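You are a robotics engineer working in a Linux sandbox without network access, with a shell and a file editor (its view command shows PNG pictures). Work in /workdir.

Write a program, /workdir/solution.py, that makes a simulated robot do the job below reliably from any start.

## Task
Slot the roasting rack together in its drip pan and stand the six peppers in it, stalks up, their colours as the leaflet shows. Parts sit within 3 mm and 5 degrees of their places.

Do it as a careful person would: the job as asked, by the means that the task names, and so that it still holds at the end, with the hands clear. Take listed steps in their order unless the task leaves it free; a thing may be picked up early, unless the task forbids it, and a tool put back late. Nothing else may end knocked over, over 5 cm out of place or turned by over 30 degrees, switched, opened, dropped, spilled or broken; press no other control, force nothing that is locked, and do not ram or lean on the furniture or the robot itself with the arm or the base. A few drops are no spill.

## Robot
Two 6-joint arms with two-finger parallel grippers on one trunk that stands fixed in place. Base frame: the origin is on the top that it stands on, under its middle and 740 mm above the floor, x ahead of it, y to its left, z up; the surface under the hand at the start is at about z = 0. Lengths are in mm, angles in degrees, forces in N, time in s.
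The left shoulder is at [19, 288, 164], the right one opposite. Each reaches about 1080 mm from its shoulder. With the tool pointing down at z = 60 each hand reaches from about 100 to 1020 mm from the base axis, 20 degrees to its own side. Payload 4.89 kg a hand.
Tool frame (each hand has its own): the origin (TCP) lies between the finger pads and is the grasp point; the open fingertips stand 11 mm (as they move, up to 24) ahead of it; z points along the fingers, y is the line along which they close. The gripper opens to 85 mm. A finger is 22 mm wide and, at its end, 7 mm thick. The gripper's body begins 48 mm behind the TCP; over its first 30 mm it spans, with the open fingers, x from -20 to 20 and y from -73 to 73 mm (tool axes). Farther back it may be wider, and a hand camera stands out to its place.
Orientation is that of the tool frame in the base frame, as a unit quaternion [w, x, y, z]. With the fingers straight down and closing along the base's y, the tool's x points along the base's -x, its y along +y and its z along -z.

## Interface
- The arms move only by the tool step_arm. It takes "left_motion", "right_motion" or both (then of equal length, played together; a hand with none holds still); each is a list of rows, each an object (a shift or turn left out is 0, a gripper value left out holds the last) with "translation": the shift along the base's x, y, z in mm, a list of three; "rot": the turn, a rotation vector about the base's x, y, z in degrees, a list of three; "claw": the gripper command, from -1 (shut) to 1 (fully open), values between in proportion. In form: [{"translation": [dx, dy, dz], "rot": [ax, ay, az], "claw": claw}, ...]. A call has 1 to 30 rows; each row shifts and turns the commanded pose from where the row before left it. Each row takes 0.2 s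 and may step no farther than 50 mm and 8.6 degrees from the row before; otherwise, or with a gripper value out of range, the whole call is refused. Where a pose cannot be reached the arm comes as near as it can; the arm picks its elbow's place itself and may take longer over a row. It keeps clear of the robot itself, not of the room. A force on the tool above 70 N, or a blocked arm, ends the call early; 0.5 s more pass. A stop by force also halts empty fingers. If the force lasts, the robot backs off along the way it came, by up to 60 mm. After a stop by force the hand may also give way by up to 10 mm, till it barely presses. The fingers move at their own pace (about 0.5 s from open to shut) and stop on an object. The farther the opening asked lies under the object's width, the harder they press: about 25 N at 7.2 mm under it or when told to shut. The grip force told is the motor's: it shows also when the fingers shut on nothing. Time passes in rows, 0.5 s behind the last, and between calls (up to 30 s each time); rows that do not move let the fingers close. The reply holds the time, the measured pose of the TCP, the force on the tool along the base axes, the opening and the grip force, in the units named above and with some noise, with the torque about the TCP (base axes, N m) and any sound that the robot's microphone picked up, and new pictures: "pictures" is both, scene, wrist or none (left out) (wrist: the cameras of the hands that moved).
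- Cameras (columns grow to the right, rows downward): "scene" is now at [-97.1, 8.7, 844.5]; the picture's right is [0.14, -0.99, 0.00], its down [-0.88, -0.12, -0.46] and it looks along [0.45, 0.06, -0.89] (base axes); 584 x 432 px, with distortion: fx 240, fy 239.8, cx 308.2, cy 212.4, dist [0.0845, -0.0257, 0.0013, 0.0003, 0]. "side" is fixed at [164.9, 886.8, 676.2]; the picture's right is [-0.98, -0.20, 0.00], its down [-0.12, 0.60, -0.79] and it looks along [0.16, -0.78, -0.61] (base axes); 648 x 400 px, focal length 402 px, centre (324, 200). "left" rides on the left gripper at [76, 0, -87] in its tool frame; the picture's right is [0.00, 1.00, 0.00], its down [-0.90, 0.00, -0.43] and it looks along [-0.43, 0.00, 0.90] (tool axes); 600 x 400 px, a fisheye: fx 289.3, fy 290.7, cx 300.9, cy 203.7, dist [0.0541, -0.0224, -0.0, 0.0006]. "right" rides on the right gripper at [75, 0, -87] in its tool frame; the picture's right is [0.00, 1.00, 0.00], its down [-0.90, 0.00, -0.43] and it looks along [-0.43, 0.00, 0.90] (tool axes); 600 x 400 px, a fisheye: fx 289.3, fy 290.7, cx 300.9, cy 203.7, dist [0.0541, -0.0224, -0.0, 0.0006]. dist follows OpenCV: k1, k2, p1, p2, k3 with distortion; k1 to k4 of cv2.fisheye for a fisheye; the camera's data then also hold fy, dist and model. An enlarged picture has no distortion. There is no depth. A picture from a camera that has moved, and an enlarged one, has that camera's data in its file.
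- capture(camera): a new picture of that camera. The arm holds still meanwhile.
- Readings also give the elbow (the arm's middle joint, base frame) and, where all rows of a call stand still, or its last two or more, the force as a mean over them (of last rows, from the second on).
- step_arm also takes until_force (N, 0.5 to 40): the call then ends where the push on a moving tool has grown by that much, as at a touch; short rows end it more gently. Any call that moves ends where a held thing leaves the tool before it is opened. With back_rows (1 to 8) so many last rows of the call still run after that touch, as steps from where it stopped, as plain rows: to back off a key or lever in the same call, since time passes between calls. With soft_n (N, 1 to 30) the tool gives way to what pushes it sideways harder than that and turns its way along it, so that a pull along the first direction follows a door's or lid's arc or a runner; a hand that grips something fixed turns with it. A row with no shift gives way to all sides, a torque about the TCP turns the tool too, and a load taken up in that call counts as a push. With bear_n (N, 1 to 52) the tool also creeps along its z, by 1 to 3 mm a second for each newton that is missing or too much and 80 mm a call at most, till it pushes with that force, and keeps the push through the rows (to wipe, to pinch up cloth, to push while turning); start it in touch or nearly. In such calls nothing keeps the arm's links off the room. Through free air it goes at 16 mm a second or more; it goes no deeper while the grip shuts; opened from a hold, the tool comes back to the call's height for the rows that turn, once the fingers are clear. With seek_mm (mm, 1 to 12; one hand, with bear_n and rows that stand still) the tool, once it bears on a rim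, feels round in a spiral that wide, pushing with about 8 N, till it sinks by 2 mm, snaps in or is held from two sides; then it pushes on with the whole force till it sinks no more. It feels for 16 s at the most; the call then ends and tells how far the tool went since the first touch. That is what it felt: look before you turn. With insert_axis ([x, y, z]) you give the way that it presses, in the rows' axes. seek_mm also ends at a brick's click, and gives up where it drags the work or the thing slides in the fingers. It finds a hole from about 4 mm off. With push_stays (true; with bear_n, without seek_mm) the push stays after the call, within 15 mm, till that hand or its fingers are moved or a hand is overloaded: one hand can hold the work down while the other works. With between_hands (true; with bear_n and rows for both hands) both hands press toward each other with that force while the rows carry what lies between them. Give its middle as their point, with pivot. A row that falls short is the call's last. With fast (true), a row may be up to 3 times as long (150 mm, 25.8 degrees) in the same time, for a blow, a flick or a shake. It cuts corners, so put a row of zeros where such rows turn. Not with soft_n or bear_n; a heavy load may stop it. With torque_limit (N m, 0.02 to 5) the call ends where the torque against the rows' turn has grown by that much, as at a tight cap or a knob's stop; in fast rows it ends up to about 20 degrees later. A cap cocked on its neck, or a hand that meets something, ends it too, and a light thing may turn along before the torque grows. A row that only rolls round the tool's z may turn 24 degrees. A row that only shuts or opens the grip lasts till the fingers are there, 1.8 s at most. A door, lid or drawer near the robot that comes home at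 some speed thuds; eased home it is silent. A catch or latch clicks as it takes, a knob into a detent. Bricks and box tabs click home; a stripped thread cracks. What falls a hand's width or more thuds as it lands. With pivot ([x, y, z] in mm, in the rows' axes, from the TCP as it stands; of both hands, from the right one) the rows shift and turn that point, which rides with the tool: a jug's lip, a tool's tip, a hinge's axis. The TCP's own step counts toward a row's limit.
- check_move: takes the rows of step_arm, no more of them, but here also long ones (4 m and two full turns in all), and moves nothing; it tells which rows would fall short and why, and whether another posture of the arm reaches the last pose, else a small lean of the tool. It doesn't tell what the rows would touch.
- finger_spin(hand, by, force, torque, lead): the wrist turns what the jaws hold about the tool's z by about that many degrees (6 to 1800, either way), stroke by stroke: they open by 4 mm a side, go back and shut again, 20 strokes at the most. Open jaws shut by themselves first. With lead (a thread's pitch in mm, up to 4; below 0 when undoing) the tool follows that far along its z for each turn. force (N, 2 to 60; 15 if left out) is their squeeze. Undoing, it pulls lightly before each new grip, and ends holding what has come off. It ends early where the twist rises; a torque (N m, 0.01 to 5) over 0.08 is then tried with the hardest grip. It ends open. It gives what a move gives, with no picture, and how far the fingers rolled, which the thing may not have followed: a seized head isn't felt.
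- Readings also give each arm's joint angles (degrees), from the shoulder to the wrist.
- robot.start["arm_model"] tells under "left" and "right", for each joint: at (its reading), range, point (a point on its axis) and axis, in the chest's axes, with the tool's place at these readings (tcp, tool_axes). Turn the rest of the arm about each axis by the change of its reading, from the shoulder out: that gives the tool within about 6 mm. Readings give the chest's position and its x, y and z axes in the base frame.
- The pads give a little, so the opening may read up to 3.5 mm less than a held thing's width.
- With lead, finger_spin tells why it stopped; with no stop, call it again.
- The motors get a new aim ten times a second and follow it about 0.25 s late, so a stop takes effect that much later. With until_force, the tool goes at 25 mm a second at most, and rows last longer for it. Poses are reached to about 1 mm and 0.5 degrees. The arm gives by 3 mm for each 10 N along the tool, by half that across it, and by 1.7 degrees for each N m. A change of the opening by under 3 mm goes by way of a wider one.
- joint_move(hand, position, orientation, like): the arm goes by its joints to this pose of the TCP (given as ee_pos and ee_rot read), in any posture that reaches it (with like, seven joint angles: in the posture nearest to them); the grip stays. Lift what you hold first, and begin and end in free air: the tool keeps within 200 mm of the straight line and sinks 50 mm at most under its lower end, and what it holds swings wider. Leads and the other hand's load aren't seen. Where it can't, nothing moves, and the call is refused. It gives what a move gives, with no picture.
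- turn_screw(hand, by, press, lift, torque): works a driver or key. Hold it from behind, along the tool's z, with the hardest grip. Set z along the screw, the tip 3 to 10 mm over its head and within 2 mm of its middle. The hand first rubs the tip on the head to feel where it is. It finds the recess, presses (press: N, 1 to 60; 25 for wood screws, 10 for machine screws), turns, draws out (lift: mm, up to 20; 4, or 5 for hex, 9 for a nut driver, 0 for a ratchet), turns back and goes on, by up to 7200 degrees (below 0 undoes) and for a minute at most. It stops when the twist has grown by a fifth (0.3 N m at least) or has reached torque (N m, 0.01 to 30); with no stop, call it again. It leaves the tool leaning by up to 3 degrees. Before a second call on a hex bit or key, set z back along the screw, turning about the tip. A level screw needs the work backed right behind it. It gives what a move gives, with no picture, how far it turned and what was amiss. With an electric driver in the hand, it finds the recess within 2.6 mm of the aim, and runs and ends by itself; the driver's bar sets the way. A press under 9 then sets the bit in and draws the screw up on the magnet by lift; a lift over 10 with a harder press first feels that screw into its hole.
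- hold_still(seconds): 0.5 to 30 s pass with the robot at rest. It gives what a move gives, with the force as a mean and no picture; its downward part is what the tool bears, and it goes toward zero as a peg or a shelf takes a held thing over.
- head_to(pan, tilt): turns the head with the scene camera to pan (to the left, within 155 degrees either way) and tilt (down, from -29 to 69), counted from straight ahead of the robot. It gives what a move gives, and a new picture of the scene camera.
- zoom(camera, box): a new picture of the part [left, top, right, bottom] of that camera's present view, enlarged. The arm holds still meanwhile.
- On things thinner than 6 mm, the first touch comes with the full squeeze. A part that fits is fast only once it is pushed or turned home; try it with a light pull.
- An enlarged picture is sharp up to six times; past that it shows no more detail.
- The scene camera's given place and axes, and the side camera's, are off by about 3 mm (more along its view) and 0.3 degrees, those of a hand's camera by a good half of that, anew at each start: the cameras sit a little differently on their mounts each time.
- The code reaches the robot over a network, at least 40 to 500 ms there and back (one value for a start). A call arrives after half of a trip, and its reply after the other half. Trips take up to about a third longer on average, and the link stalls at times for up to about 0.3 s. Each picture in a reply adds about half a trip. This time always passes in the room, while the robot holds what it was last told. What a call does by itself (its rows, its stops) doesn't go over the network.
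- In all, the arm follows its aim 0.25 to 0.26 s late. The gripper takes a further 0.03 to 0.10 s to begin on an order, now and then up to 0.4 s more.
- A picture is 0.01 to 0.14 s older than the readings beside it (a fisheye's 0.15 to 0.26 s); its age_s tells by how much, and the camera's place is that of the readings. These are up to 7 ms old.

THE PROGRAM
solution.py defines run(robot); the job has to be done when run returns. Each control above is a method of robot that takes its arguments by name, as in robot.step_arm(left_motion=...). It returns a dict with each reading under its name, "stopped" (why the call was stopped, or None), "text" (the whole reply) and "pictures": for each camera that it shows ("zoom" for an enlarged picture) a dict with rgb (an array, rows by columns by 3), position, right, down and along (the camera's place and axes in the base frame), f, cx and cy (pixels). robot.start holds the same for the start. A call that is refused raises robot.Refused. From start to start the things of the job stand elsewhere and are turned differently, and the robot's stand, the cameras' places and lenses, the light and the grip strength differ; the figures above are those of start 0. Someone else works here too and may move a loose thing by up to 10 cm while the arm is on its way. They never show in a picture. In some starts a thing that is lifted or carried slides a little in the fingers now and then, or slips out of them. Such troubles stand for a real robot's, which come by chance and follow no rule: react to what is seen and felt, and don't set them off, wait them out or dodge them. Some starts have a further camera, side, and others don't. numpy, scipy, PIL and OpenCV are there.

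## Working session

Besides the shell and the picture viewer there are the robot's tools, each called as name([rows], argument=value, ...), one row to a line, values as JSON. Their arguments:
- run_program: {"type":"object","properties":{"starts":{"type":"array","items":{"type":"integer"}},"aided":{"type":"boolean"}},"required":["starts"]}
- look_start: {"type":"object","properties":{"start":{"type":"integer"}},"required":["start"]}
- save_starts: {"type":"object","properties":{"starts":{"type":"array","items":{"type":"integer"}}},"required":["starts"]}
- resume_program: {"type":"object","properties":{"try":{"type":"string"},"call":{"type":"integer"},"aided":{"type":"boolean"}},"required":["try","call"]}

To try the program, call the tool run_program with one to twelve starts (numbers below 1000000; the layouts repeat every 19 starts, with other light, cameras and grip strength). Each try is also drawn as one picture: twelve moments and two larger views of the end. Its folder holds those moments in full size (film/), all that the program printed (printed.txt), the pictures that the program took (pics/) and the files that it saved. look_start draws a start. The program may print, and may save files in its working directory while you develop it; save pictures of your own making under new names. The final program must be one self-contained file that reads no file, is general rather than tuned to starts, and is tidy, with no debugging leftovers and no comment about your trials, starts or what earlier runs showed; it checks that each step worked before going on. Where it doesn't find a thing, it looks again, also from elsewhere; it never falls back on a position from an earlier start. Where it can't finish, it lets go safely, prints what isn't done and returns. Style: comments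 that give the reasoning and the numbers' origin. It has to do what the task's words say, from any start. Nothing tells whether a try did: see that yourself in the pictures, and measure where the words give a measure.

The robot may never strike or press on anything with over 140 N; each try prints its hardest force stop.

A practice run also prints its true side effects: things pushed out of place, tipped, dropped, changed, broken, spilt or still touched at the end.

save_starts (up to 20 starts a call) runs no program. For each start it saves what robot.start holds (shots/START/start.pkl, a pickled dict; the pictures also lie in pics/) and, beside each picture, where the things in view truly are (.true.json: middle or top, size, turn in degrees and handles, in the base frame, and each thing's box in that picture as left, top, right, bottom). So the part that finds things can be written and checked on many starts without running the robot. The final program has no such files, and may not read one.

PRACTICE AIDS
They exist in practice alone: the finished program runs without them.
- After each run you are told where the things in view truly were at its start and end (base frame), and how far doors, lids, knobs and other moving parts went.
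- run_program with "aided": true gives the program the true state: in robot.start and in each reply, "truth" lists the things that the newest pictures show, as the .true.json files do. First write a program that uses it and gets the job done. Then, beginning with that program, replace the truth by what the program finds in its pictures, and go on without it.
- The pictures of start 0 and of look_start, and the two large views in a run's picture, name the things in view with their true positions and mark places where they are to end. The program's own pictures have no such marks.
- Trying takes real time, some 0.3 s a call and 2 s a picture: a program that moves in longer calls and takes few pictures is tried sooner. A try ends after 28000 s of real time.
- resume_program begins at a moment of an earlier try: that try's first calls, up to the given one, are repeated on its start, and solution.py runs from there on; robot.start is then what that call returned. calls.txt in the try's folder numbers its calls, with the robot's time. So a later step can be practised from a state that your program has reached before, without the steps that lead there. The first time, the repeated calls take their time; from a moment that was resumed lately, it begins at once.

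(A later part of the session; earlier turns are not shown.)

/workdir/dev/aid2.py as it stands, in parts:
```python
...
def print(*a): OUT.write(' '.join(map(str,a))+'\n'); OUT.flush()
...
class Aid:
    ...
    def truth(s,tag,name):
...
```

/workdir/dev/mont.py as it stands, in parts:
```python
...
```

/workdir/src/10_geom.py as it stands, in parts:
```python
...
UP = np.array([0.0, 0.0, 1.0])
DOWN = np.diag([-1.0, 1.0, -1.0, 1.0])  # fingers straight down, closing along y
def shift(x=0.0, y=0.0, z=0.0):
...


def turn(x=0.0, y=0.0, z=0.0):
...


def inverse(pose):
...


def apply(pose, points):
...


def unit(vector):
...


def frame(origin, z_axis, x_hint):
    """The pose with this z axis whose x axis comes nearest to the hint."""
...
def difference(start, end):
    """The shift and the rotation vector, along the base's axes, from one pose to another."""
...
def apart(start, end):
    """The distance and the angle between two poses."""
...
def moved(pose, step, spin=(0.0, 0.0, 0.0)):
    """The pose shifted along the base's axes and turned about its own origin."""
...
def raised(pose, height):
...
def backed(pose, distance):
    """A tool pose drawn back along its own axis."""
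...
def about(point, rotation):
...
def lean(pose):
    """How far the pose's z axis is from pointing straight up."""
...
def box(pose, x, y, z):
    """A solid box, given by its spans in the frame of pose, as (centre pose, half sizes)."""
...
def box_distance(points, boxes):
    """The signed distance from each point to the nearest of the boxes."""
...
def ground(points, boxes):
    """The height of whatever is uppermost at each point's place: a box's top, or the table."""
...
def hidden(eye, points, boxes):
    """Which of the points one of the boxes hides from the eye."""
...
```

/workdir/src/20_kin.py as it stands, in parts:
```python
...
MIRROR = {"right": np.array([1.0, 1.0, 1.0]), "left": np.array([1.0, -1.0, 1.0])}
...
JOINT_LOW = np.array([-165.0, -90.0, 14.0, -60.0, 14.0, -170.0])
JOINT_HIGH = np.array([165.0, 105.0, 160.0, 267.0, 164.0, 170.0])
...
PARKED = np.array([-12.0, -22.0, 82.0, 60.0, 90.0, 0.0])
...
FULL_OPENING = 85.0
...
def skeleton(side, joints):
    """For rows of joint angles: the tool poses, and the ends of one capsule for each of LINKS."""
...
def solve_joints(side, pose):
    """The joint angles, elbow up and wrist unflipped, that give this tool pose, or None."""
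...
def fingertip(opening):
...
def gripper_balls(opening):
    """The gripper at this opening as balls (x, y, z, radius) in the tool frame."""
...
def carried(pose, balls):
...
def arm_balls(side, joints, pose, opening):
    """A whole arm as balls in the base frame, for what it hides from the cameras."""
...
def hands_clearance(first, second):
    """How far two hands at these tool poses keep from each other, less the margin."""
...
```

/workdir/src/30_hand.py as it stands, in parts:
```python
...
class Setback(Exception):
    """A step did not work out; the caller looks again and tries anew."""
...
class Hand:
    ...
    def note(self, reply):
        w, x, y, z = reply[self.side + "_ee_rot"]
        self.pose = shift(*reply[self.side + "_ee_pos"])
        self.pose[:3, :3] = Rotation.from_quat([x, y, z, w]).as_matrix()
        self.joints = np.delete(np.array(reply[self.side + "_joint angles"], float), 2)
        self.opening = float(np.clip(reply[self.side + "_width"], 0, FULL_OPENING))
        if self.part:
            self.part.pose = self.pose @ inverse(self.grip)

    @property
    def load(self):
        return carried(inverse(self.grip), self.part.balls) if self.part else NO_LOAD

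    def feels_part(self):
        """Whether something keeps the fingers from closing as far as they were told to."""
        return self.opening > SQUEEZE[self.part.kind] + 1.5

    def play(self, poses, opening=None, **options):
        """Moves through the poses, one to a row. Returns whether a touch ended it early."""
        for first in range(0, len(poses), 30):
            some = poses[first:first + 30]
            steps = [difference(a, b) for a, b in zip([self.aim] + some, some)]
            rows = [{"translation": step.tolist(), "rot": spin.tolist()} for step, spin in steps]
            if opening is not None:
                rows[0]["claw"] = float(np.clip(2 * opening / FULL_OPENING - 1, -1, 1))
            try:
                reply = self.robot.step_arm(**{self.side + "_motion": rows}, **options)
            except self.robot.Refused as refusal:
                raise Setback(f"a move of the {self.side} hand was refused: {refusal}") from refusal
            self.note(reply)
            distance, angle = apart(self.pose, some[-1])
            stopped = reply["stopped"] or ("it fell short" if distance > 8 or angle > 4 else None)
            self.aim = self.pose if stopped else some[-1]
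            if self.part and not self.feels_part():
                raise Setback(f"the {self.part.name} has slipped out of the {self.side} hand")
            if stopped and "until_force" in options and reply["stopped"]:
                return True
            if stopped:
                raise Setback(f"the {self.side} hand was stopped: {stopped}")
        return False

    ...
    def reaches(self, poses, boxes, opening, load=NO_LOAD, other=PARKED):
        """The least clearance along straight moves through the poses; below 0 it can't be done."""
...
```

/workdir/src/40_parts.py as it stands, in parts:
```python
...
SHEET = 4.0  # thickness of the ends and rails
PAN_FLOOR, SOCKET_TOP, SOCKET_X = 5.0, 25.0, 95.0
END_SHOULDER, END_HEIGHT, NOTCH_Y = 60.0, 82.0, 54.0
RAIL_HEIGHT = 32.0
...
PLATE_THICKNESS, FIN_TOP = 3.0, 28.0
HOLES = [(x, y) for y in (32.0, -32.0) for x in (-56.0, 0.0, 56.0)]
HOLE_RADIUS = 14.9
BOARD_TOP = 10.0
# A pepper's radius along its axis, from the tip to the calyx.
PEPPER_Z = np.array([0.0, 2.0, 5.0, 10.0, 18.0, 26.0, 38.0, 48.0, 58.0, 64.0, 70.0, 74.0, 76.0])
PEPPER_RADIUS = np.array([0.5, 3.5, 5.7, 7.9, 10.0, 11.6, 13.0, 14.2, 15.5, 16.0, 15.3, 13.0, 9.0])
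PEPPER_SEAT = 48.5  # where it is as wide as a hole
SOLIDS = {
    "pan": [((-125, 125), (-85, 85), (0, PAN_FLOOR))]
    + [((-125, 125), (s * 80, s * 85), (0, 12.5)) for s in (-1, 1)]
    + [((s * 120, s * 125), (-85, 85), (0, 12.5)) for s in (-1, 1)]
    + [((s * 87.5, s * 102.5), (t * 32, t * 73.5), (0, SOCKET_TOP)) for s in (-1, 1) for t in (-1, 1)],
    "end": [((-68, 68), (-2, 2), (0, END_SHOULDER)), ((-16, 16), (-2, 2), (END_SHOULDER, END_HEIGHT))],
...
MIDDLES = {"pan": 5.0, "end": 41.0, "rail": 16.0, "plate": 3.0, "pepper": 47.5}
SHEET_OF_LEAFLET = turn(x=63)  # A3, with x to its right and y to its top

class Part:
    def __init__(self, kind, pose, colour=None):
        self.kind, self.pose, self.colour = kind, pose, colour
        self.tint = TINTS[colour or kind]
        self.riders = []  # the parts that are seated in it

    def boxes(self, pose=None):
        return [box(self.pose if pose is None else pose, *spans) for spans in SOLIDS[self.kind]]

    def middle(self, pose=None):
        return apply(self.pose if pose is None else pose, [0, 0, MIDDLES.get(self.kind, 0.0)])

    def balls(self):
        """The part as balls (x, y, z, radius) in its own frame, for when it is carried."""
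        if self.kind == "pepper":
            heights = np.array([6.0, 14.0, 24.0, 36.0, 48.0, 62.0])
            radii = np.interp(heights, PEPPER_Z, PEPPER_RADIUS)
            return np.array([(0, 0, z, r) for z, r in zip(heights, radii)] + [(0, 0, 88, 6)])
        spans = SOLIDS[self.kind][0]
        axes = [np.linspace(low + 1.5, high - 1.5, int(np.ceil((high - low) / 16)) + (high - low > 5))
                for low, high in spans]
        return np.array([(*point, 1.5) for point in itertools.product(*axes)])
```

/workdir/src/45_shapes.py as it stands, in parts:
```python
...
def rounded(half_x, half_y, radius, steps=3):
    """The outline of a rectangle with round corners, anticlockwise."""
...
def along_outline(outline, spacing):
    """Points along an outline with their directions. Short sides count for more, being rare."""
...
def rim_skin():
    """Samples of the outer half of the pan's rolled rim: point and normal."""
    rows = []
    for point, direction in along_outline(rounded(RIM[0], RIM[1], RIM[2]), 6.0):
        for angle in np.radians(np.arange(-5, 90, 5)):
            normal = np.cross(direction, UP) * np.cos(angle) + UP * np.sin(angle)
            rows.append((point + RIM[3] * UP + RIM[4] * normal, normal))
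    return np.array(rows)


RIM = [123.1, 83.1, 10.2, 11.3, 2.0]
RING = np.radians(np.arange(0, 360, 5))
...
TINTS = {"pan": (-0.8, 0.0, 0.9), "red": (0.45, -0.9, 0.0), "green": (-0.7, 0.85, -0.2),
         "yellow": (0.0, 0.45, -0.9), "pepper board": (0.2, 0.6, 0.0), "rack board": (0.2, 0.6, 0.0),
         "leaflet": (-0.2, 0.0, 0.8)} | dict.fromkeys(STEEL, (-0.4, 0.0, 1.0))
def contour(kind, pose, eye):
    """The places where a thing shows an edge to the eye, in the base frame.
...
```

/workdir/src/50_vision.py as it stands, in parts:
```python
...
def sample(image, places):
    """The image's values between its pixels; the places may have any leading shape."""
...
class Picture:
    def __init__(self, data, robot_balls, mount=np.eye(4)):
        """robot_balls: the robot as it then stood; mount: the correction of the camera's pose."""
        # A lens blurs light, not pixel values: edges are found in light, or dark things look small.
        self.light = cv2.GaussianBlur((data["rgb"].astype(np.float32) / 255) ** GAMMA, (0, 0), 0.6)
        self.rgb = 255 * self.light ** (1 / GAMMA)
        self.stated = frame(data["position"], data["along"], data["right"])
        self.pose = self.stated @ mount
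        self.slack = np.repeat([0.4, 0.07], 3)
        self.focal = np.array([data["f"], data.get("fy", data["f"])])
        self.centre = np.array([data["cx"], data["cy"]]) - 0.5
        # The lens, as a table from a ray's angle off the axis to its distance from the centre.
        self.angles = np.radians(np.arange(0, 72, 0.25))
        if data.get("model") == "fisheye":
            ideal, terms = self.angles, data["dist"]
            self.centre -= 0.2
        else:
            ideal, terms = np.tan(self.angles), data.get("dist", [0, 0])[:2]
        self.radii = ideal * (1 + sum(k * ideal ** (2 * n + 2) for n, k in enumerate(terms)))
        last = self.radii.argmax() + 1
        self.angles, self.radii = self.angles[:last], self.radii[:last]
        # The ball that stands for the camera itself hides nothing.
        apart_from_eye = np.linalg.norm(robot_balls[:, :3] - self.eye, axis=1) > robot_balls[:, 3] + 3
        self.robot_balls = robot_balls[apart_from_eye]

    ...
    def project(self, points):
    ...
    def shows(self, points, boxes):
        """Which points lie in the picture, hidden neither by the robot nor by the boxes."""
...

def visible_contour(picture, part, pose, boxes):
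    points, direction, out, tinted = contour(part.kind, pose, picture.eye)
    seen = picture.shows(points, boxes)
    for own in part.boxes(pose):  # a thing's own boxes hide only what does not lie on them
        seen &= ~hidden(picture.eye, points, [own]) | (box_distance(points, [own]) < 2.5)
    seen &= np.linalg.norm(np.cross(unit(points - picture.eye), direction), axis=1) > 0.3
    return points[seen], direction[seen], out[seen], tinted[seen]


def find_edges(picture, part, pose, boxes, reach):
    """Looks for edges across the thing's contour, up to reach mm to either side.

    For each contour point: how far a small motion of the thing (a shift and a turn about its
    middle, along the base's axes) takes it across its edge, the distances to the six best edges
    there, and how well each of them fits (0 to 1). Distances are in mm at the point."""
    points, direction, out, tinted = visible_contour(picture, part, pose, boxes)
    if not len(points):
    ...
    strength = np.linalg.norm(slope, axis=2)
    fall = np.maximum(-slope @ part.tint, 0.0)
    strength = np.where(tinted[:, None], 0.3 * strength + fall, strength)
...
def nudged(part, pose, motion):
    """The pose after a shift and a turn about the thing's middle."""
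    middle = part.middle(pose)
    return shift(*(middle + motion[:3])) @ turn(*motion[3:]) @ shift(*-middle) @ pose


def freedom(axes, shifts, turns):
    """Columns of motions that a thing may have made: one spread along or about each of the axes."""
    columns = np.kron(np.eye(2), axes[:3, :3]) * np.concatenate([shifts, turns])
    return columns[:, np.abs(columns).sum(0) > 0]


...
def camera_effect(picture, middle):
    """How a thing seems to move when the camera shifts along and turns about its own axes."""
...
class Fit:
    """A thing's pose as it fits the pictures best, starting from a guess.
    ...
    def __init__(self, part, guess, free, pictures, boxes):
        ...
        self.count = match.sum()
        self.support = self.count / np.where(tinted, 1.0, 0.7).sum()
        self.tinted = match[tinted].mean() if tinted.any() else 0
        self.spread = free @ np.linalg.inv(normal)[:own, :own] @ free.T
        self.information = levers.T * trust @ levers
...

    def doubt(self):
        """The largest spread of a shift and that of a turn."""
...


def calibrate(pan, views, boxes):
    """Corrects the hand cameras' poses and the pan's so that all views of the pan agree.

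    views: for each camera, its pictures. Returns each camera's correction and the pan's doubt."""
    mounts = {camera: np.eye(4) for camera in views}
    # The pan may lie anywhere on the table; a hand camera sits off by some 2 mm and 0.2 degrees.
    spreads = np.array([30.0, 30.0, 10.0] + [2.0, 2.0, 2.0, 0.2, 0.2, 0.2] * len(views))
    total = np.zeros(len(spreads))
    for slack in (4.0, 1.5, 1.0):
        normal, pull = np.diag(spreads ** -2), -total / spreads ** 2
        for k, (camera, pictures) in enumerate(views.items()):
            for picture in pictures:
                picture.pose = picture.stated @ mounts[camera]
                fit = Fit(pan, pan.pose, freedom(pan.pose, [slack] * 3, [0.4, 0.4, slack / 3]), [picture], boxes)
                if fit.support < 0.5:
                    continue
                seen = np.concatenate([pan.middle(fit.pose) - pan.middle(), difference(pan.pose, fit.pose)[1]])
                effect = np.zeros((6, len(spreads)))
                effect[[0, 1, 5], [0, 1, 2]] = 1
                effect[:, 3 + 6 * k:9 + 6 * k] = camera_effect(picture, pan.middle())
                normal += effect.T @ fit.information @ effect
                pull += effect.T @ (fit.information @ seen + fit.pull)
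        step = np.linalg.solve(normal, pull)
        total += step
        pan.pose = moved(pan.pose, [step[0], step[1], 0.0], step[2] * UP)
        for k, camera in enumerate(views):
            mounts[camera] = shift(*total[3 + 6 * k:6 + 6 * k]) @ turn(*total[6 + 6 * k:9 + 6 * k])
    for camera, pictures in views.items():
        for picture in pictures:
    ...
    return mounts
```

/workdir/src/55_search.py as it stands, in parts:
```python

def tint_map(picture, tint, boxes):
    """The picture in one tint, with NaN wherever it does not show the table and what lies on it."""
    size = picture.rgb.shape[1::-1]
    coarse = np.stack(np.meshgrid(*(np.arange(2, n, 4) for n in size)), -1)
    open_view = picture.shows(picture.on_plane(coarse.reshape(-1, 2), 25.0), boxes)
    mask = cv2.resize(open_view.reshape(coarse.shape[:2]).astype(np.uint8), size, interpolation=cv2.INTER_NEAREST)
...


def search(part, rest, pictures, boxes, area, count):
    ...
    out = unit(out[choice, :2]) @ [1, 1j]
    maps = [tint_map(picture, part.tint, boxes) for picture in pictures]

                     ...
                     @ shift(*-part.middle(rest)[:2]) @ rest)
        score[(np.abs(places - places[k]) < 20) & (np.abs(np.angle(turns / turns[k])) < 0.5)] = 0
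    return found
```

```bash
cd /workdir && python3 - <<'E'
s=open('src/30_hand.py').read()
s=s.replace('''            self.note(reply)
            distance''','''            self.note(reply)
            self.other.note(reply)
            distance''')
s=s.replace('''            if self.part and not self.feels_part():
                raise Setback(f"the {self.part.name} has slipped out of the {self.side} hand")
''','''            for hand in (self, self.other):
                if hand.part and not hand.feels_part():
                    raise Setback(f"the {hand.part.name} has slipped out of the {hand.side} hand")
''')
open('src/30_hand.py','w').write(s)

s=open('src/40_parts.py').read()
a=s.index('class Part:')
s=s[:a]+'''# The opening asked for when gripping. Steel takes the full 25 N; a pepper, 31.5 mm wide, gets 19.
SQUEEZE = {"end": 0.0, "rail": 0.0, "plate": 0.0, "pepper": 26.0}
# How far above its seat a part can first touch the rack on its way down.
ENTRY = {"end": SOCKET_TOP - PAN_FLOOR, "rail": RAIL_HEIGHT, "plate": END_HEIGHT - END_SHOULDER,
         "pepper": PEPPER_SEAT}
HOVER = 18.0  # more than that, while it is not yet known how far it has slid in the fingers


class Part:
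    def __init__(self, kind, colour=None):
        self.kind, self.colour = kind, colour
        self.name = f"{colour} {kind}" if colour else kind
        self.tint = TINTS[colour or kind]
        self.pose = None  # while it is not known where it is
        self.last_seen = None
        self.seat = None  # its pose in the pan's frame, once it sits there
        self.riders = []  # the parts that sit in it

    def move_to(self, pose):
        self.pose = pose
        for rider in self.riders:
            rider.pose = pose @ rider.seat

    def boxes(self, pose=None):
        return [box(self.pose if pose is None else pose, *spans) for spans in SOLIDS[self.kind]]

    def middle(self, pose=None):
        return apply(self.pose if pose is None else pose, [0, 0, MIDDLES.get(self.kind, 0.0)])

    def alike(self, pose):
        """The poses that look the same as this one. A lying pepper's first has its x axis up."""
        if self.kind != "pepper":
            return [pose, pose @ turn(z=180)]
        level = frame(pose[:3, 3], pose[:3, 2], UP if lean(pose) > 30 else [1, 0, 0])
        return [level @ turn(z=roll) for roll in range(0, 360, 20)]

    def error(self, pose, wanted):
        """How far its middle is from where it is wanted, and by what angle it is turned."""
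        distance = np.linalg.norm(self.middle(pose) - self.middle(wanted))
        if self.kind == "pepper":
            return distance, lean(inverse(wanted) @ pose)
        return distance, min(apart(pose, same)[1] for same in self.alike(wanted))

    @functools.cached_property
    def balls(self):
        """The part as balls (x, y, z, radius) in its own frame, for when it is carried."""
        if self.kind == "pepper":
            heights = np.array([6.0, 14.0, 24.0, 36.0, 48.0, 62.0])
            radii = np.interp(heights, PEPPER_Z, PEPPER_RADIUS)
            return np.array([(0, 0, z, r) for z, r in zip(heights, radii)] + [(0, 0, 88, 6)])
        spans = SOLIDS[self.kind][0]
        axes = [np.linspace(low + 1.5, high - 1.5, int(np.ceil((high - low) / 16)) + (high - low > 5))
                for low, high in spans]
        return np.array([(*point, 1.5) for point in itertools.product(*axes)])
'''
open('src/40_parts.py','w').write(s)

s=open('src/45_shapes.py').read()
s=s.replace('''    for point, direction in along_outline(rounded(RIM[0], RIM[1], RIM[2]), 6.0):''','''    for point, direction in along_outline(rounded(123.1, 83.1, 10.2), 6.0):''')
s=s.replace("point + RIM[3] * UP + RIM[4] * normal","point + 11.3 * UP + 2.0 * normal")
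s=s.replace('''"""Samples of the outer half of the pan's rolled rim: point and normal."""''','''"""Samples of the upper, outer quarter of the pan's rolled rim: point and normal."""''')
import re
s=re.sub(r"RIM = \[.*\]\n","",s)
open('src/45_shapes.py','w').write(s)

s=open('src/50_vision.py').read()
s=s.replace('''    def __init__(self, data, robot_balls, mount=np.eye(4)):
        """robot_balls: the robot as it then stood; mount: the correction of the camera's pose."""''','''    def __init__(self, data, robot_balls, mount):
        """robot_balls: the robot as it then stood; mount: the correction of the camera's pose."""''')
s=s.replace('''        self.pose = self.stated @ mount
        self.slack = np.repeat([0.4, 0.07], 3)
''','''        self.correct(mount)
''')
s=s.replace('''    @property
    def eye(self):''','''    def correct(self, mount):
        """slack is the spread of the pose: as stated for the cameras, or a fifth once measured."""
        self.pose = self.stated if mount is None else self.stated @ mount
        self.slack = np.repeat([2.0, 0.3] if mount is None else [0.4, 0.07], 3)

    @property
    def eye(self):''')
a=s.index("def visible_contour"); b=s.index("def find_edges")
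s=s[:a]+'''def visible_contour(picture, part, pose, boxes):
    """The contour of a thing and of what sits in it, as far as the picture shows it."""
    members = [(part, pose)] + [(rider, pose @ rider.seat) for rider in part.riders]
    points, direction, out, tinted, tints = map(np.concatenate, zip(*[
        (*found, np.tile(member.tint, (len(found[0]), 1)))
        for member, at in members for found in [contour(member.kind, at, picture.eye)]]))
    seen = picture.shows(points, boxes)
    seen &= np.linalg.norm(np.cross(unit(points - picture.eye), direction), axis=1) > 0.3
    for member, at in members:
        for own in member.boxes(at):  # a thing's own boxes hide only what does not lie on them
            seen[seen] = ~hidden(picture.eye, points[seen], [own]) | (box_distance(points[seen], [own]) < 2.5)
    return points[seen], direction[seen], out[seen], tinted[seen], tints[seen]


'''+s[b:]
s=s.replace("    points, direction, out, tinted = visible_contour(picture, part, pose, boxes)","    points, direction, out, tinted, tints = visible_contour(picture, part, pose, boxes)")
s=s.replace("np.maximum(-slope @ part.tint, 0.0)","np.maximum(-(slope * tints[:, None]).sum(2), 0.0)")
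s=s.replace("    return shift(*(middle + motion[:3])) @ turn(*motion[3:]) @ shift(*-middle) @ pose","    return shift(*motion[:3]) @ about(middle, turn(*motion[3:])) @ pose").replace("    middle = part.middle(pose)\n    return shift(*motion[:3]) @ about(middle,","    return shift(*motion[:3]) @ about(part.middle(pose),")
s=s.replace('''def freedom(axes, shifts, turns):
    """Columns of motions that a thing may have made: one spread along or about each of the axes."""
    columns = np.kron(np.eye(2), axes[:3, :3]) * np.concatenate([shifts, turns])
''','''def freedom(axes, shifts, turns, lever=(0.0, 0.0, 0.0)):
    """Columns of motions that a thing may have made: one spread along or about each of the axes.

    lever leads from the point that it turns about to its middle."""
    columns = np.kron(np.eye(2), axes[:3, :3]) * np.concatenate([shifts, turns])
    columns[:3] += np.radians(np.cross(columns[3:].T, lever)).T
''')
s=s.replace('''        self.support = self.count / np.where(tinted, 1.0, 0.7).sum()
        self.tinted = match[tinted].mean() if tinted.any() else 0
''','''        # Edges without a tint to go by weigh 0.7 at best, and are met by chance more often.
        self.support = np.average(match / np.where(tinted, 1.0, 0.7), weights=np.where(tinted, 1.0, 0.4))
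        self.errors = total[own:].reshape(-1, 6)
''')
s=s.replace('''    def doubt(self):''','''    def align(self, pictures):
        """Takes the errors that the fit found out of its pictures, for measuring against the thing."""
        for picture, error in zip(pictures, self.errors * [p.slack for p in pictures]):
            picture.pose = picture.pose @ shift(*error[:3]) @ turn(*error[3:])
            picture.slack = picture.slack / 2

    def doubt(self):''')
a=s.index("def calibrate(")
s=s[:a]+'''def calibrate(pan, views, boxes):
    """Corrects the hand cameras' poses, and the pan's, so that all views of the pan agree.

    views: each camera's pictures. Returns the corrections and the fewest views that any rests on."""
    # The pan may lie anywhere on the table; a hand camera sits off by some 2 mm and 0.2 degrees.
    spreads = np.array([30.0, 30.0, 10.0] + [2.0, 2.0, 2.0, 0.2, 0.2, 0.2] * len(views))
    total, mounts = np.zeros(len(spreads)), [np.eye(4) for _ in views]
    for slack in (4.0, 1.5, 1.0):
        normal, pull, used = np.diag(spreads ** -2), -total / spreads ** 2, [0] * len(views)
        for k, pictures in enumerate(views):
            for picture in pictures:
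                picture.correct(mounts[k])
                fit = Fit(pan, pan.pose, freedom(pan.pose, [slack] * 3, [0.4, 0.4, slack / 3]), [picture], boxes)
                if fit.support < 0.5:
                    continue
                seen = np.concatenate([pan.middle(fit.pose) - pan.middle(), difference(pan.pose, fit.pose)[1]])
                effect = np.zeros((6, len(spreads)))
                effect[[0, 1, 5], [0, 1, 2]] = 1
                effect[:, 3 + 6 * k:9 + 6 * k] = camera_effect(picture, pan.middle())
                normal += effect.T @ fit.information @ effect
                pull += effect.T @ (fit.information @ seen + fit.pull)
                used[k] += 1
        step = np.linalg.solve(normal, pull)
        total += step
        pan.move_to(moved(pan.pose, [step[0], step[1], 0.0], step[2] * UP))
        mounts = [shift(*error[:3]) @ turn(*error[3:]) for error in total[3:].reshape(-1, 6)]
    return mounts, min(used)
'''
open('src/50_vision.py','w').write(s)

s=open('src/55_search.py').read()
s=s.replace('''def tint_map(picture, tint, boxes):
    """The picture in one tint, with NaN wherever it does not show the table and what lies on it."""''','''def tint_map(picture, tint, height, boxes):
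    """The picture in one tint, with NaN wherever the level plane at this height is hidden."""''')
s=s.replace("coarse.reshape(-1, 2), 25.0)","coarse.reshape(-1, 2), height)").replace("tint_map(picture, part.tint, boxes)","tint_map(picture, part.tint, heights.min(), boxes)")
s=s.replace('''        score[(np.abs(places - places[k]) < 20) & (np.abs(np.angle(turns / turns[k])) < 0.5)] = 0
''','''        same_way = np.abs(np.angle((turns / turns[k]) ** (1 if part.colour else 2))) < 0.8
        score[(np.abs(places - places[k]) < 25) & same_way] = 0
''')
s+='''

def colour_of(rgb):
    """The name of a pepper's colour, by hue; wood lies between red and yellow."""
    hue, saturation, _ = cv2.cvtColor(np.float32(rgb).reshape(1, 1, 3), cv2.COLOR_RGB2HSV).ravel()
    if saturation < 0.3:
        return None
    if hue < 17 or hue > 335:
        return "red"
    if 36 < hue < 62 and saturation > 0.6:
        return "yellow"
    return "green" if 68 < hue < 170 else None


def has_its_colour(part, pose, pictures, boxes):
    points = apply(pose, [(0, 0, z) for z in range(30, 70, 5)]) + 8 * UP
    if lean(pose) < 45:  # of a standing pepper only the shoulders show
        points = apply(pose, [(13 * np.cos(a), 13 * np.sin(a), 73) for a in RING[::6]])
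    names = [colour_of(rgb) for picture in pictures
             for rgb in sample(picture.rgb, picture.project(points))[picture.shows(points, boxes)]]
    return names.count(part.colour) > 0.4 * len(names)


def read_colours(picture, leaflet):
    """The colours in the leaflet's view from above, in the order of HOLES, or None.

    That view fills the sheet's lower right corner; it is straightened out at a pixel a mm."""
    x, y = np.meshgrid(np.arange(55.0, 205.0), np.arange(115.0, 5.0, -1))
    points = apply(leaflet.pose @ SHEET_OF_LEAFLET, np.stack([x, y, 0 * x], -1))
    panel = sample(picture.rgb, picture.project(points))
    panel *= 200 / np.percentile(panel.reshape(-1, 3), 92, axis=0)  # the paper is white
    coloured = ndimage.binary_opening(panel.max(2) - panel.min(2) > 0.3 * panel.max(2) + 8, iterations=2)
    labels, count = ndimage.label(coloured)
    dots = [(x[dot].mean(), y[dot].mean(), colour_of(np.median(panel[dot], 0)))
            for dot in (labels == k + 1 for k in range(count))
            if 60 < dot.sum() < 500 and np.ptp(x[dot]) < 26 and np.ptp(y[dot]) < 26]
    if len(dots) != 6:
        return None
    dots.sort(key=lambda dot: -dot[1])
    colours = [dot[2] for row in (dots[:3], dots[3:]) for dot in sorted(row, key=lambda dot: dot[0])]
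    return colours if all(colours.count(name) == 2 for name in COLOURS) else None
'''
open('src/55_search.py','w').write(s)
s=open('src/40_parts.py').read().replace("BOARD_TOP = 10.0\n",'BOARD_TOP = 10.0\nCOLOURS = ("red", "yellow", "green")\n'); open('src/40_parts.py','w').write(s)
E
cat > src/60_plan.py <<'E'


# --------------------------------------------------------------------------------------------
# Planning: which hand takes a part where, and how it gets to its seat
# --------------------------------------------------------------------------------------------

APPROACH = 50.0  # the straight way in to a grasp, and out again
LIFT = 45.0  # takes a part out of its holder (14 mm), or a pepper's tip out of its hole
HALF_FINGER = 11.0


class Grasp(NamedTuple):
    cost: float
    pose: np.ndarray  # of the tool, in the part's frame
    opening: float  # on the way in and out
    by_touch: bool = False  # whether the fingertips have to go right down to what it lies on


def tipped(tilt, width):
    """From the fingertips' foremost corner to the tool, leaning in the plane of the pads."""
    return (shift(z=-HALF_FINGER * abs(np.sin(np.radians(tilt)))) @ turn(y=tilt)
            @ shift(z=-fingertip(width)))


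@functools.cache
def standard_grasps(kind):
    """The ways to hold a part that do not depend on how it lies, the best first.

    Steel is pinched by its faces: best deep, square and near the middle, where its weight has no
    lever. A pepper is taken at its widest, from the stalk's side, with the pads 7 mm past its axis."""
    if kind == "pepper":
        return [Grasp(abs(slant - 45) / 3 + flip / 40,
                      shift(z=64) @ turn(y=slant) @ DOWN @ turn(z=flip) @ shift(z=-16), 39.0)
                for slant in (45, 60, 75, 83) for flip in (0, 180)]
    offsets, tips, tilts = {
        "end": ((0, 17, 34, 52), (36.0,), (0, 20, 40)),
        "rail": ((0, 15, 30, 45, 60, 75, 88, 98), (5.0, 14.5), (0, 15, 30, 40, 50, 60)),
        "plate": ((0,), (PLATE_THICKNESS + 2,), (0, 15, 30))}[kind]
    sides = [np.eye(4)] + [shift(z=SOLIDS[kind][0][2][1]) @ turn(y=180)] * (kind != "plate")
    own, grasps = Part(kind).boxes(np.eye(4)), []
    for x, tip, tilt, flip, side in itertools.product(
            {sign * x for x in offsets for sign in (1, -1)}, tips,
            {sign * tilt for tilt in tilts for sign in (1, -1)}, (0, 180), sides):
        pose = side @ shift(x, 0, tip) @ DOWN @ turn(z=flip) @ tipped(tilt, SHEET)
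        lever = abs(apply(pose, [0, 0, 14])[0])
        balls = carried(pose, gripper_balls(24))
        if lever < 103 and (box_distance(balls[:, :3], own) - balls[:, 3]).min() > 1:
            grasps.append(Grasp(0.6 * lever + 0.4 * abs(tilt) + 0.8 * (tip - tips[0]), pose, 24.0))
    return sorted(grasps, key=lambda grasp: grasp.cost)


def clamps(part, boxes):
    """The ways to take a sheet that lies flat or leans low: across its width, from above."""
    if part.kind not in ("end", "rail") or abs(part.pose[2, 1]) < 0.6:
        return
    along = part.pose[:3, 0]
    across = unit(np.cross(UP, along))
    offsets = (33,) if part.kind == "end" else (0, 20, 40, 55, 68, 78, 98)
    for x in {sign * x for x in offsets for sign in (1, -1)}:
        corners = apply(part.pose, [(x, y, z) for y in (-2, 2) for z in SOLIDS[part.kind][0][2]])
        width, centre, lowest = np.ptp(corners @ across), corners.mean(0), corners[corners[:, 2].argmin()]
        low_boxes = [(pose, half) for pose, half in boxes if pose[2, 3] < lowest[2] + 3]
        support = ground(corners.mean(0, keepdims=True) * 0.1 + lowest * 0.9, low_boxes)[0]
        edge = support if lowest[2] < support + 3 else lowest[2]
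        opening = min(width + 14, FULL_OPENING)
        fingers = centre + np.outer([-1, 1, -1, 1], across) * np.repeat([width, opening + 14], 2)[:, None] / 2
        centre[2] = max(ground(fingers, low_boxes).max() + 1.5, edge - 6)
        if centre[2] > edge + 2.5:  # the pads would pass over its edge
            continue
        for tilt, flip in itertools.product((0, 15, -15, 30, -30, 45, -45), (0, 180)):
            tool = frame(centre, np.cross(across, along), along) @ turn(z=flip) @ tipped(tilt, width)
            yield Grasp(20 + 0.4 * abs(x) + abs(tilt), inverse(part.pose) @ tool, opening, centre[2] > edge - 5)


class Pick(NamedTuple):
    cost: float
    hand: Hand
    pose: np.ndarray  # of the part, as one of its look-alikes
    grasp: Grasp


class Planner:
    """Plans for one part and one seat, with the other things where they now are."""

    def __init__(self, hands, part, seat, boxes, entry=None):
        self.hands, self.part, self.seat, self.boxes = hands, part, seat, boxes
        self.hover = (ENTRY[part.kind] if entry is None else entry) + HOVER
        self.known = {}

    def placing(self, hand, grip, opening):
        """The seat's look-alike that suits this grip best, after its cost; or None."""
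        key = hand.side, grip.tobytes()
        if key not in self.known:
            options = []
            for seat in self.part.alike(self.seat):
                place = seat @ grip
                room = hand.reaches([place, raised(place, self.hover)], self.boxes, opening)
                if room > 0:
                    room = min(room, hand.reaches([place, backed(place, APPROACH)], self.boxes, opening))
                if room > 0:
                    joints = solve_joints(hand.side, place)
                    near_limit = np.maximum(12 - np.minimum(joints - JOINT_LOW, JOINT_HIGH - joints), 0).sum()
                    options.append((3 * max(7 - room, 0) + near_limit + np.abs(joints - hand.joints).sum() / 40, seat))
            self.known[key] = min(options, key=lambda option: option[0], default=None)
        return self.known[key]

    def picks(self, pose):
        """The ways to pick the part up from this pose, roughly the best first."""
        part, options = self.part, []
        for same in part.alike(pose) if part.colour else [pose]:
            for grasp in standard_grasps(part.kind) + list(clamps(part, self.boxes)):
                tool = same @ grasp.pose
                if tool[2, 2] < -0.3:
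                    options.append((grasp.cost + 40 * abs(tool[2, 1]), same, grasp, tool))
        for cost, same, grasp, tool in sorted(options, key=lambda option: option[0]):
            for hand in self.hands:
                room = hand.reaches([tool], self.boxes, grasp.opening)
                if room > 0:
                    room = hand.reaches([backed(tool, APPROACH), tool, raised(tool, LIFT)], self.boxes, grasp.opening)
                if room > 0:
                    yield Pick(cost + 3 * max(2.5 - room, 0), hand, same, grasp)

    def direct(self, pose):
        """The best pick after which the same hand can seat the part, or None."""
        best = None
        for pick in self.picks(pose):
            if best and pick.cost > best.cost - 8:
                break
            placing = self.placing(pick.hand, pick.grasp.pose, pick.grasp.opening)
            if placing and (not best or pick.cost + placing[0] < best.cost):
                best = pick._replace(cost=pick.cost + placing[0])
        return best

    def for_hand_over(self, pose):
        """The best pick after which the other hand can take the part over, or None."""
        if self.part.kind not in ("end", "rail"):
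            return None
        picks = list(itertools.islice(self.picks(pose), 40))
        for and_back in (False, True):
            for pick in picks:
                if self.hand_over(pick.hand, pick.grasp.pose, and_back):
                    return pick._replace(cost=pick.cost + 200)
        return None

    def takeovers(self, giver, grip, and_back):
        """The grasps that leave room for the giver's and lead to the seat; if need be, by way of
        handing the part back."""
        for grasp in standard_grasps(self.part.kind):
            pairs = [(grip, grasp.pose), (backed(grip, APPROACH), grasp.pose), (grip, backed(grasp.pose, APPROACH))]
            if grip[:3, 2] @ grasp.pose[:3, 2] < -0.6 or min(hands_clearance(*pair) for pair in pairs) < 4:
                continue
            if self.placing(giver.other, grasp.pose, grasp.opening):
                yield grasp
            elif and_back and grasp.cost > 25 and next(self.takeovers(giver.other, grasp.pose, False), None):
                yield grasp

    def can_meet(self, giver, grip, grasp, pose):
        give, take = pose @ grip, pose @ grasp.pose
        joints = solve_joints(giver.side, give), solve_joints(giver.other.side, take)
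        if joints[0] is None or joints[1] is None:
            return False
        return (giver.other.reaches([take, backed(take, APPROACH)], self.boxes, 40, other=joints[0]) > 3
                and giver.reaches([give, backed(give, APPROACH)], self.boxes, 45, other=joints[1]) > 3
                and giver.reaches([give], self.boxes, 45, carried(inverse(grip), self.part.balls)) > 3)

    def hand_over(self, giver, grip, and_back):
        """A pose of the part at which the other hand can take it, and that hand's grasp; or None.

        The hands meet low and near to where the part is, each coming down from its own side."""
        points = [np.array(p, float) for p in itertools.product((220, 300, 380), range(-200, 401, 100), (140, 200))]
        points.sort(key=lambda p: np.linalg.norm(p - self.part.middle() * [1, 1, 0]))
        swings = sorted(itertools.product((0, 25, -25), (0, 25, -25), range(-90, 91, 30)), key=np.linalg.norm)
        for grasp in itertools.islice(self.takeovers(giver, grip, and_back), 0, 16, 2):
            wrists = backed(grip, 150)[:3, 3], backed(grasp.pose, 150)[:3, 3]
            between = inverse(frame(self.part.middle(np.eye(4)), -grip[:3, 2] - grasp.pose[:3, 2],
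                                    (wrists[1] - wrists[0]) * MIRROR[giver.side][1]))
            for point, (x, y, z) in itertools.product(points, swings):
                pose = shift(*point) @ turn(z=z + 90) @ turn(x, y) @ between
                roomy = (pose @ grip)[2, 2] < 0.1 > (pose @ grasp.pose)[2, 2]
                if roomy and self.can_meet(giver, grip, grasp, pose):
                    balls = carried(pose, self.part.balls)[:, :3]
                    if min(box_distance(balls, self.boxes).min(), balls[:, 2].min()) > 40:
                        return pose, grasp
        return None
E
cat > dev/vis.py <<'E'
import pickle,glob,time,sys,json
sys.path.insert(0,'/workdir/dev')
from mont import mont
for f in sorted(glob.glob('/workdir/src/[0-9]*.py')): exec(compile(open(f).read(),f,'exec'))
np.set_printoptions(precision=2,suppress=True,linewidth=200)
exec(open('/workdir/dev/truth.py').read())
def load(r): return pickle.load(open(glob.glob(f'/workdir/runs/{r}*/log.pkl')[0],'rb'))
def picture(l,mount=None):
    B=[np.zeros((0,4))]
    if l['hand']!='scene': B.append(carried(l['pose'],gripper_balls(round(min(85,l['opening'])))))
    for k,q in l.get('joints',{}).items(): B.append(arm_balls(k,q,skeleton(k,q)[0][0],85))
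    if 'holder' in l: B.append(arm_balls(*l['holder']))
    return Picture(l['pic'],np.vstack(B),mount)
def draw(pic,items,boxes=(),scale=1.0,gamma=0.8,crop=False):
    im=np.clip(255*(pic.rgb/255)**gamma,0,255).astype(np.uint8); im=cv2.resize(im,None,fx=scale,fy=scale,interpolation=cv2.INTER_CUBIC); A=[]
    for part,pose,col in items:
        p,d,o,t,_=visible_contour(pic,part,pose,boxes); uv=(pic.project(p)+.5)*scale-.5; A.append(uv)
        for (u,v),tt in zip(uv,t): cv2.circle(im,(int(u*16),int(v*16)),14,col if tt else (255,0,255),-1,cv2.LINE_AA,4)
    if crop and sum(map(len,A)):
        A=np.vstack(A); a=np.maximum(A.min(0)-25,0).astype(int); b=(A.max(0)+25).astype(int); im=im[a[1]:b[1],a[0]:b[0]]
    return im
RUNS=['013_start21','013_start41','014_start26','014_start28','014_start31','014_start36','014_start43']
E
cat > dev/truth.py <<'E'
KINDS={'drip pan':'pan','rack end':'end','rack rail':'rail','holed plate':'plate','pepper board':'pepper board','rack board':'rack board'}
CENTRE=dict(end=41,rail=16,plate=14,pepper=47.5,pan=12.5)
def mk(kind,pose,colour=None):
    p=Part(kind,colour); p.pose=pose; return p
def true_part(t):
    n=t['name']; c=np.array(t['centre'],float)
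    if n.endswith('pepper'): return mk('pepper',shift(*c)@turn(z=t['yaw'])@turn(y=t['tilt'])@shift(z=-47.5),n.split()[0])
    if 'leaflet' in n: return mk('leaflet',shift(*c[:2],0)@turn(z=t['yaw'])@shift(0,-96,0))
    if n not in KINDS: return None
    k=KINDS[n]; z=c[2]-CENTRE[k] if k in('end','rail','plate') else 0
    return mk(k,shift(c[0],c[1],z)@turn(z=t['yaw']))
def true_parts(l): return [p for p in map(true_part,l['truth']) if p]
E
cat > dev/t_plan.py <<'E'
exec(open('/workdir/dev/vis.py').read())
class FR:
    def __init__(s,k): s.start=pickle.load(open(f'/workdir/shots/{k}/start.pkl','rb'))
def world(k):
    T={(t['name'],tuple(t['centre'])):t for f in glob.glob(f'/workdir/shots/{k}/pics/*.true.json') for t in json.load(open(f))['things']}
    P=true_parts(dict(truth=T.values())); of=lambda k:[p for p in P if p.kind==k]
    if not of('pepper board'): P.append(mk('pepper board',max(of('end'),key=lambda p:p.pose[1,3]).pose@shift(0,-115,-10)@turn(z=-90)))
    if not of('rack board'): P.append(mk('rack board',min(of('rail'),key=lambda p:p.pose[0,3]).pose@shift(0,100,-10)))
    r=FR(k); H=[Hand(r,s) for s in('left','right')]; H[0].other,H[1].other=H[1],H[0]
    for h in H: h.joints=PARKED
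    return P,H
if __name__=='__main__' and sys.argv[0].endswith('t_plan.py'):
  for k in map(int,sys.argv[1:]):
    P,H=world(k); pan=[p for p in P if p.kind=='pan'][0]; o=[]; done=[]
    steps=[('end',None,shift(x,0,5)@turn(z=90)) for x in(-95,95)]+[('rail',None,shift(0,y,33)) for y in(54,-54)]+[('plate',None,shift(0,0,65))]
    C='green yellow red red yellow green'.split(); steps+=[('pepper',C[i],shift(*HOLES[i],68-PEPPER_SEAT)) for i in(1,4,0,2,3,5)]
    for kind,col,seat in steps:
        t=time.time(); opts=[]; seat=pan.pose@seat; cand=[p for p in P if p.kind==kind and p.colour==col and p not in done]
        PL={p:Planner(H,p,seat,[b for q in P if q is not p for b in q.boxes()]) for p in cand}
        opts=[(pk,p) for p in cand for pk in [PL[p].direct(p.pose)] if pk] or [(pk,p) for p in cand for pk in [PL[p].for_hand_over(p.pose)] if pk]
        if not opts: o.append('NONE'); p=cand[0]
        else:
            pk,p=min(opts,key=lambda a:a[0].cost); G=pk.grasp.pose
            s='%s%d'%(pk.hand.side[0],pk.cost)+('(%d,%d)'%(apply(G,[0,0,14])[0],np.degrees(np.arcsin(G[0,2]))) if kind=='rail' else '')
            if pk.cost>=200:
                m=PL[p].hand_over(pk.hand,G,False); s+='>'+('%s@%s'%(int(apply(m[1].pose,[0,0,14])[0]),p.middle(m[0]).round()) if m else 'back')
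            o.append(s+('[%.0fs]'%(time.time()-t) if time.time()-t>2 else ''))
        p.pose=seat; done.append(p)
    print(k,*o,flush=True)
E
(python3 dev/t_plan.py 0 1 2 3 4 5 6 7 8 > /tmp/a.txt 2>&1 & python3 dev/t_plan.py 9 10 11 12 13 14 15 16 17 18 > /tmp/b.txt 2>&1; wait); cat /tmp/a.txt /tmp/b.txt
```

```text
0 l8 l5 r5(0,0) r20(-15,0) l6 l17[4s] l27 l14[4s] r21[5s] NONE l14[2s]
1 l9 l6 r6(0,0) r6(0,0) l5 l19[3s] l19 r14[3s] l20[3s] l37 l13
2 l9 l5 r5(0,0)[3s] l252(-52,50)>2@[300. 400. 140.][35s] l6 l18[3s] l30 l14[2s] r16 NONE l14
3 l9 l5 r13(2,-14) r13(2,-14) l5 l13[2s] l23[2s] l13[2s] r16[3s] NONE l13
4 l9 l7 r6(0,0)[3s] l260(-67,50)>0@[300. 400. 140.][6s] l5 l23[5s] l29 l13[4s] r14[3s] NONE l13[2s]
5 l9 r7 r6(0,0)[4s] l260(-67,50)>0@[300. 400. 140.][8s] l5 l24[5s] l26 l13[4s] r14[3s] NONE l13[2s]
6 l9 l6 r9(0,0)[4s] l73(51,-39)[4s] l5 r20[4s] l24 l15[5s] r21[3s] NONE l18[2s]
7 l9 l6 r6(0,0) r15(-15,0) l5 l19[3s] l18 l15[3s] r22[3s] NONE l12
8 l10 l5 r13(2,-14) r70(-72,-14) l5 l25[5s] l30 l14[2s] r16 NONE l14[2s]
9 l10 l14 r7(0,0) r14(2,-14) l4 l14[4s] l18 l12[3s] l21[6s] l24[2s] l20[3s]
10 l14 l6 r6(0,0)[3s] l260(-67,50)>0@[300. 400. 140.][7s] l4 l18[3s] l24 r14[3s] r14[3s] NONE l13
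11 l9 l5 r6(0,0)[3s] l265(81,-39)>-2@[300. 400. 140.][35s] l5 l24[4s] l31 l12[3s] r22[2s] NONE l20
12 l17 l9 l43(-47,14)[4s] l260(-67,50)>back[24s] l11 l18[3s] l38 l13[3s] NONE NONE l14
13 l8 l5 r5(0,0)[4s] l260(-67,50)>0@[300. 400. 140.][8s] l6 l18[4s] l30[2s] l14[3s] r16[3s] NONE l14[3s]
14 l17 l6 r6(0,0)[4s] l251(-52,50)>2@[300. 400. 140.][46s] l4 l18[2s] l24 l18[3s] r18[3s] NONE l13
15 l11 l5 r5(0,0)[3s] l260(-67,50)>2@[300. 400. 140.][6s] l6 l18[3s] l31 l13[2s] r16[2s] NONE l14[2s]
16 l9 r7 r14(2,-14)[3s] l251(-52,50)>2@[300. 400. 140.][45s] l5 l24[4s] l28 l13[3s] r15 r43 l12
17 l9 l5 r5(0,0) r11(0,0) l5 l17[2s] l23 l12[2s] l19[3s] l40 l19[2s]
18 l9 l13 r6(0,0)[2s] l260(-67,50)>0@[300. 400. 140.][5s] l4 l18[3s] l36 l13[3s] l20[3s] NONE l15
```

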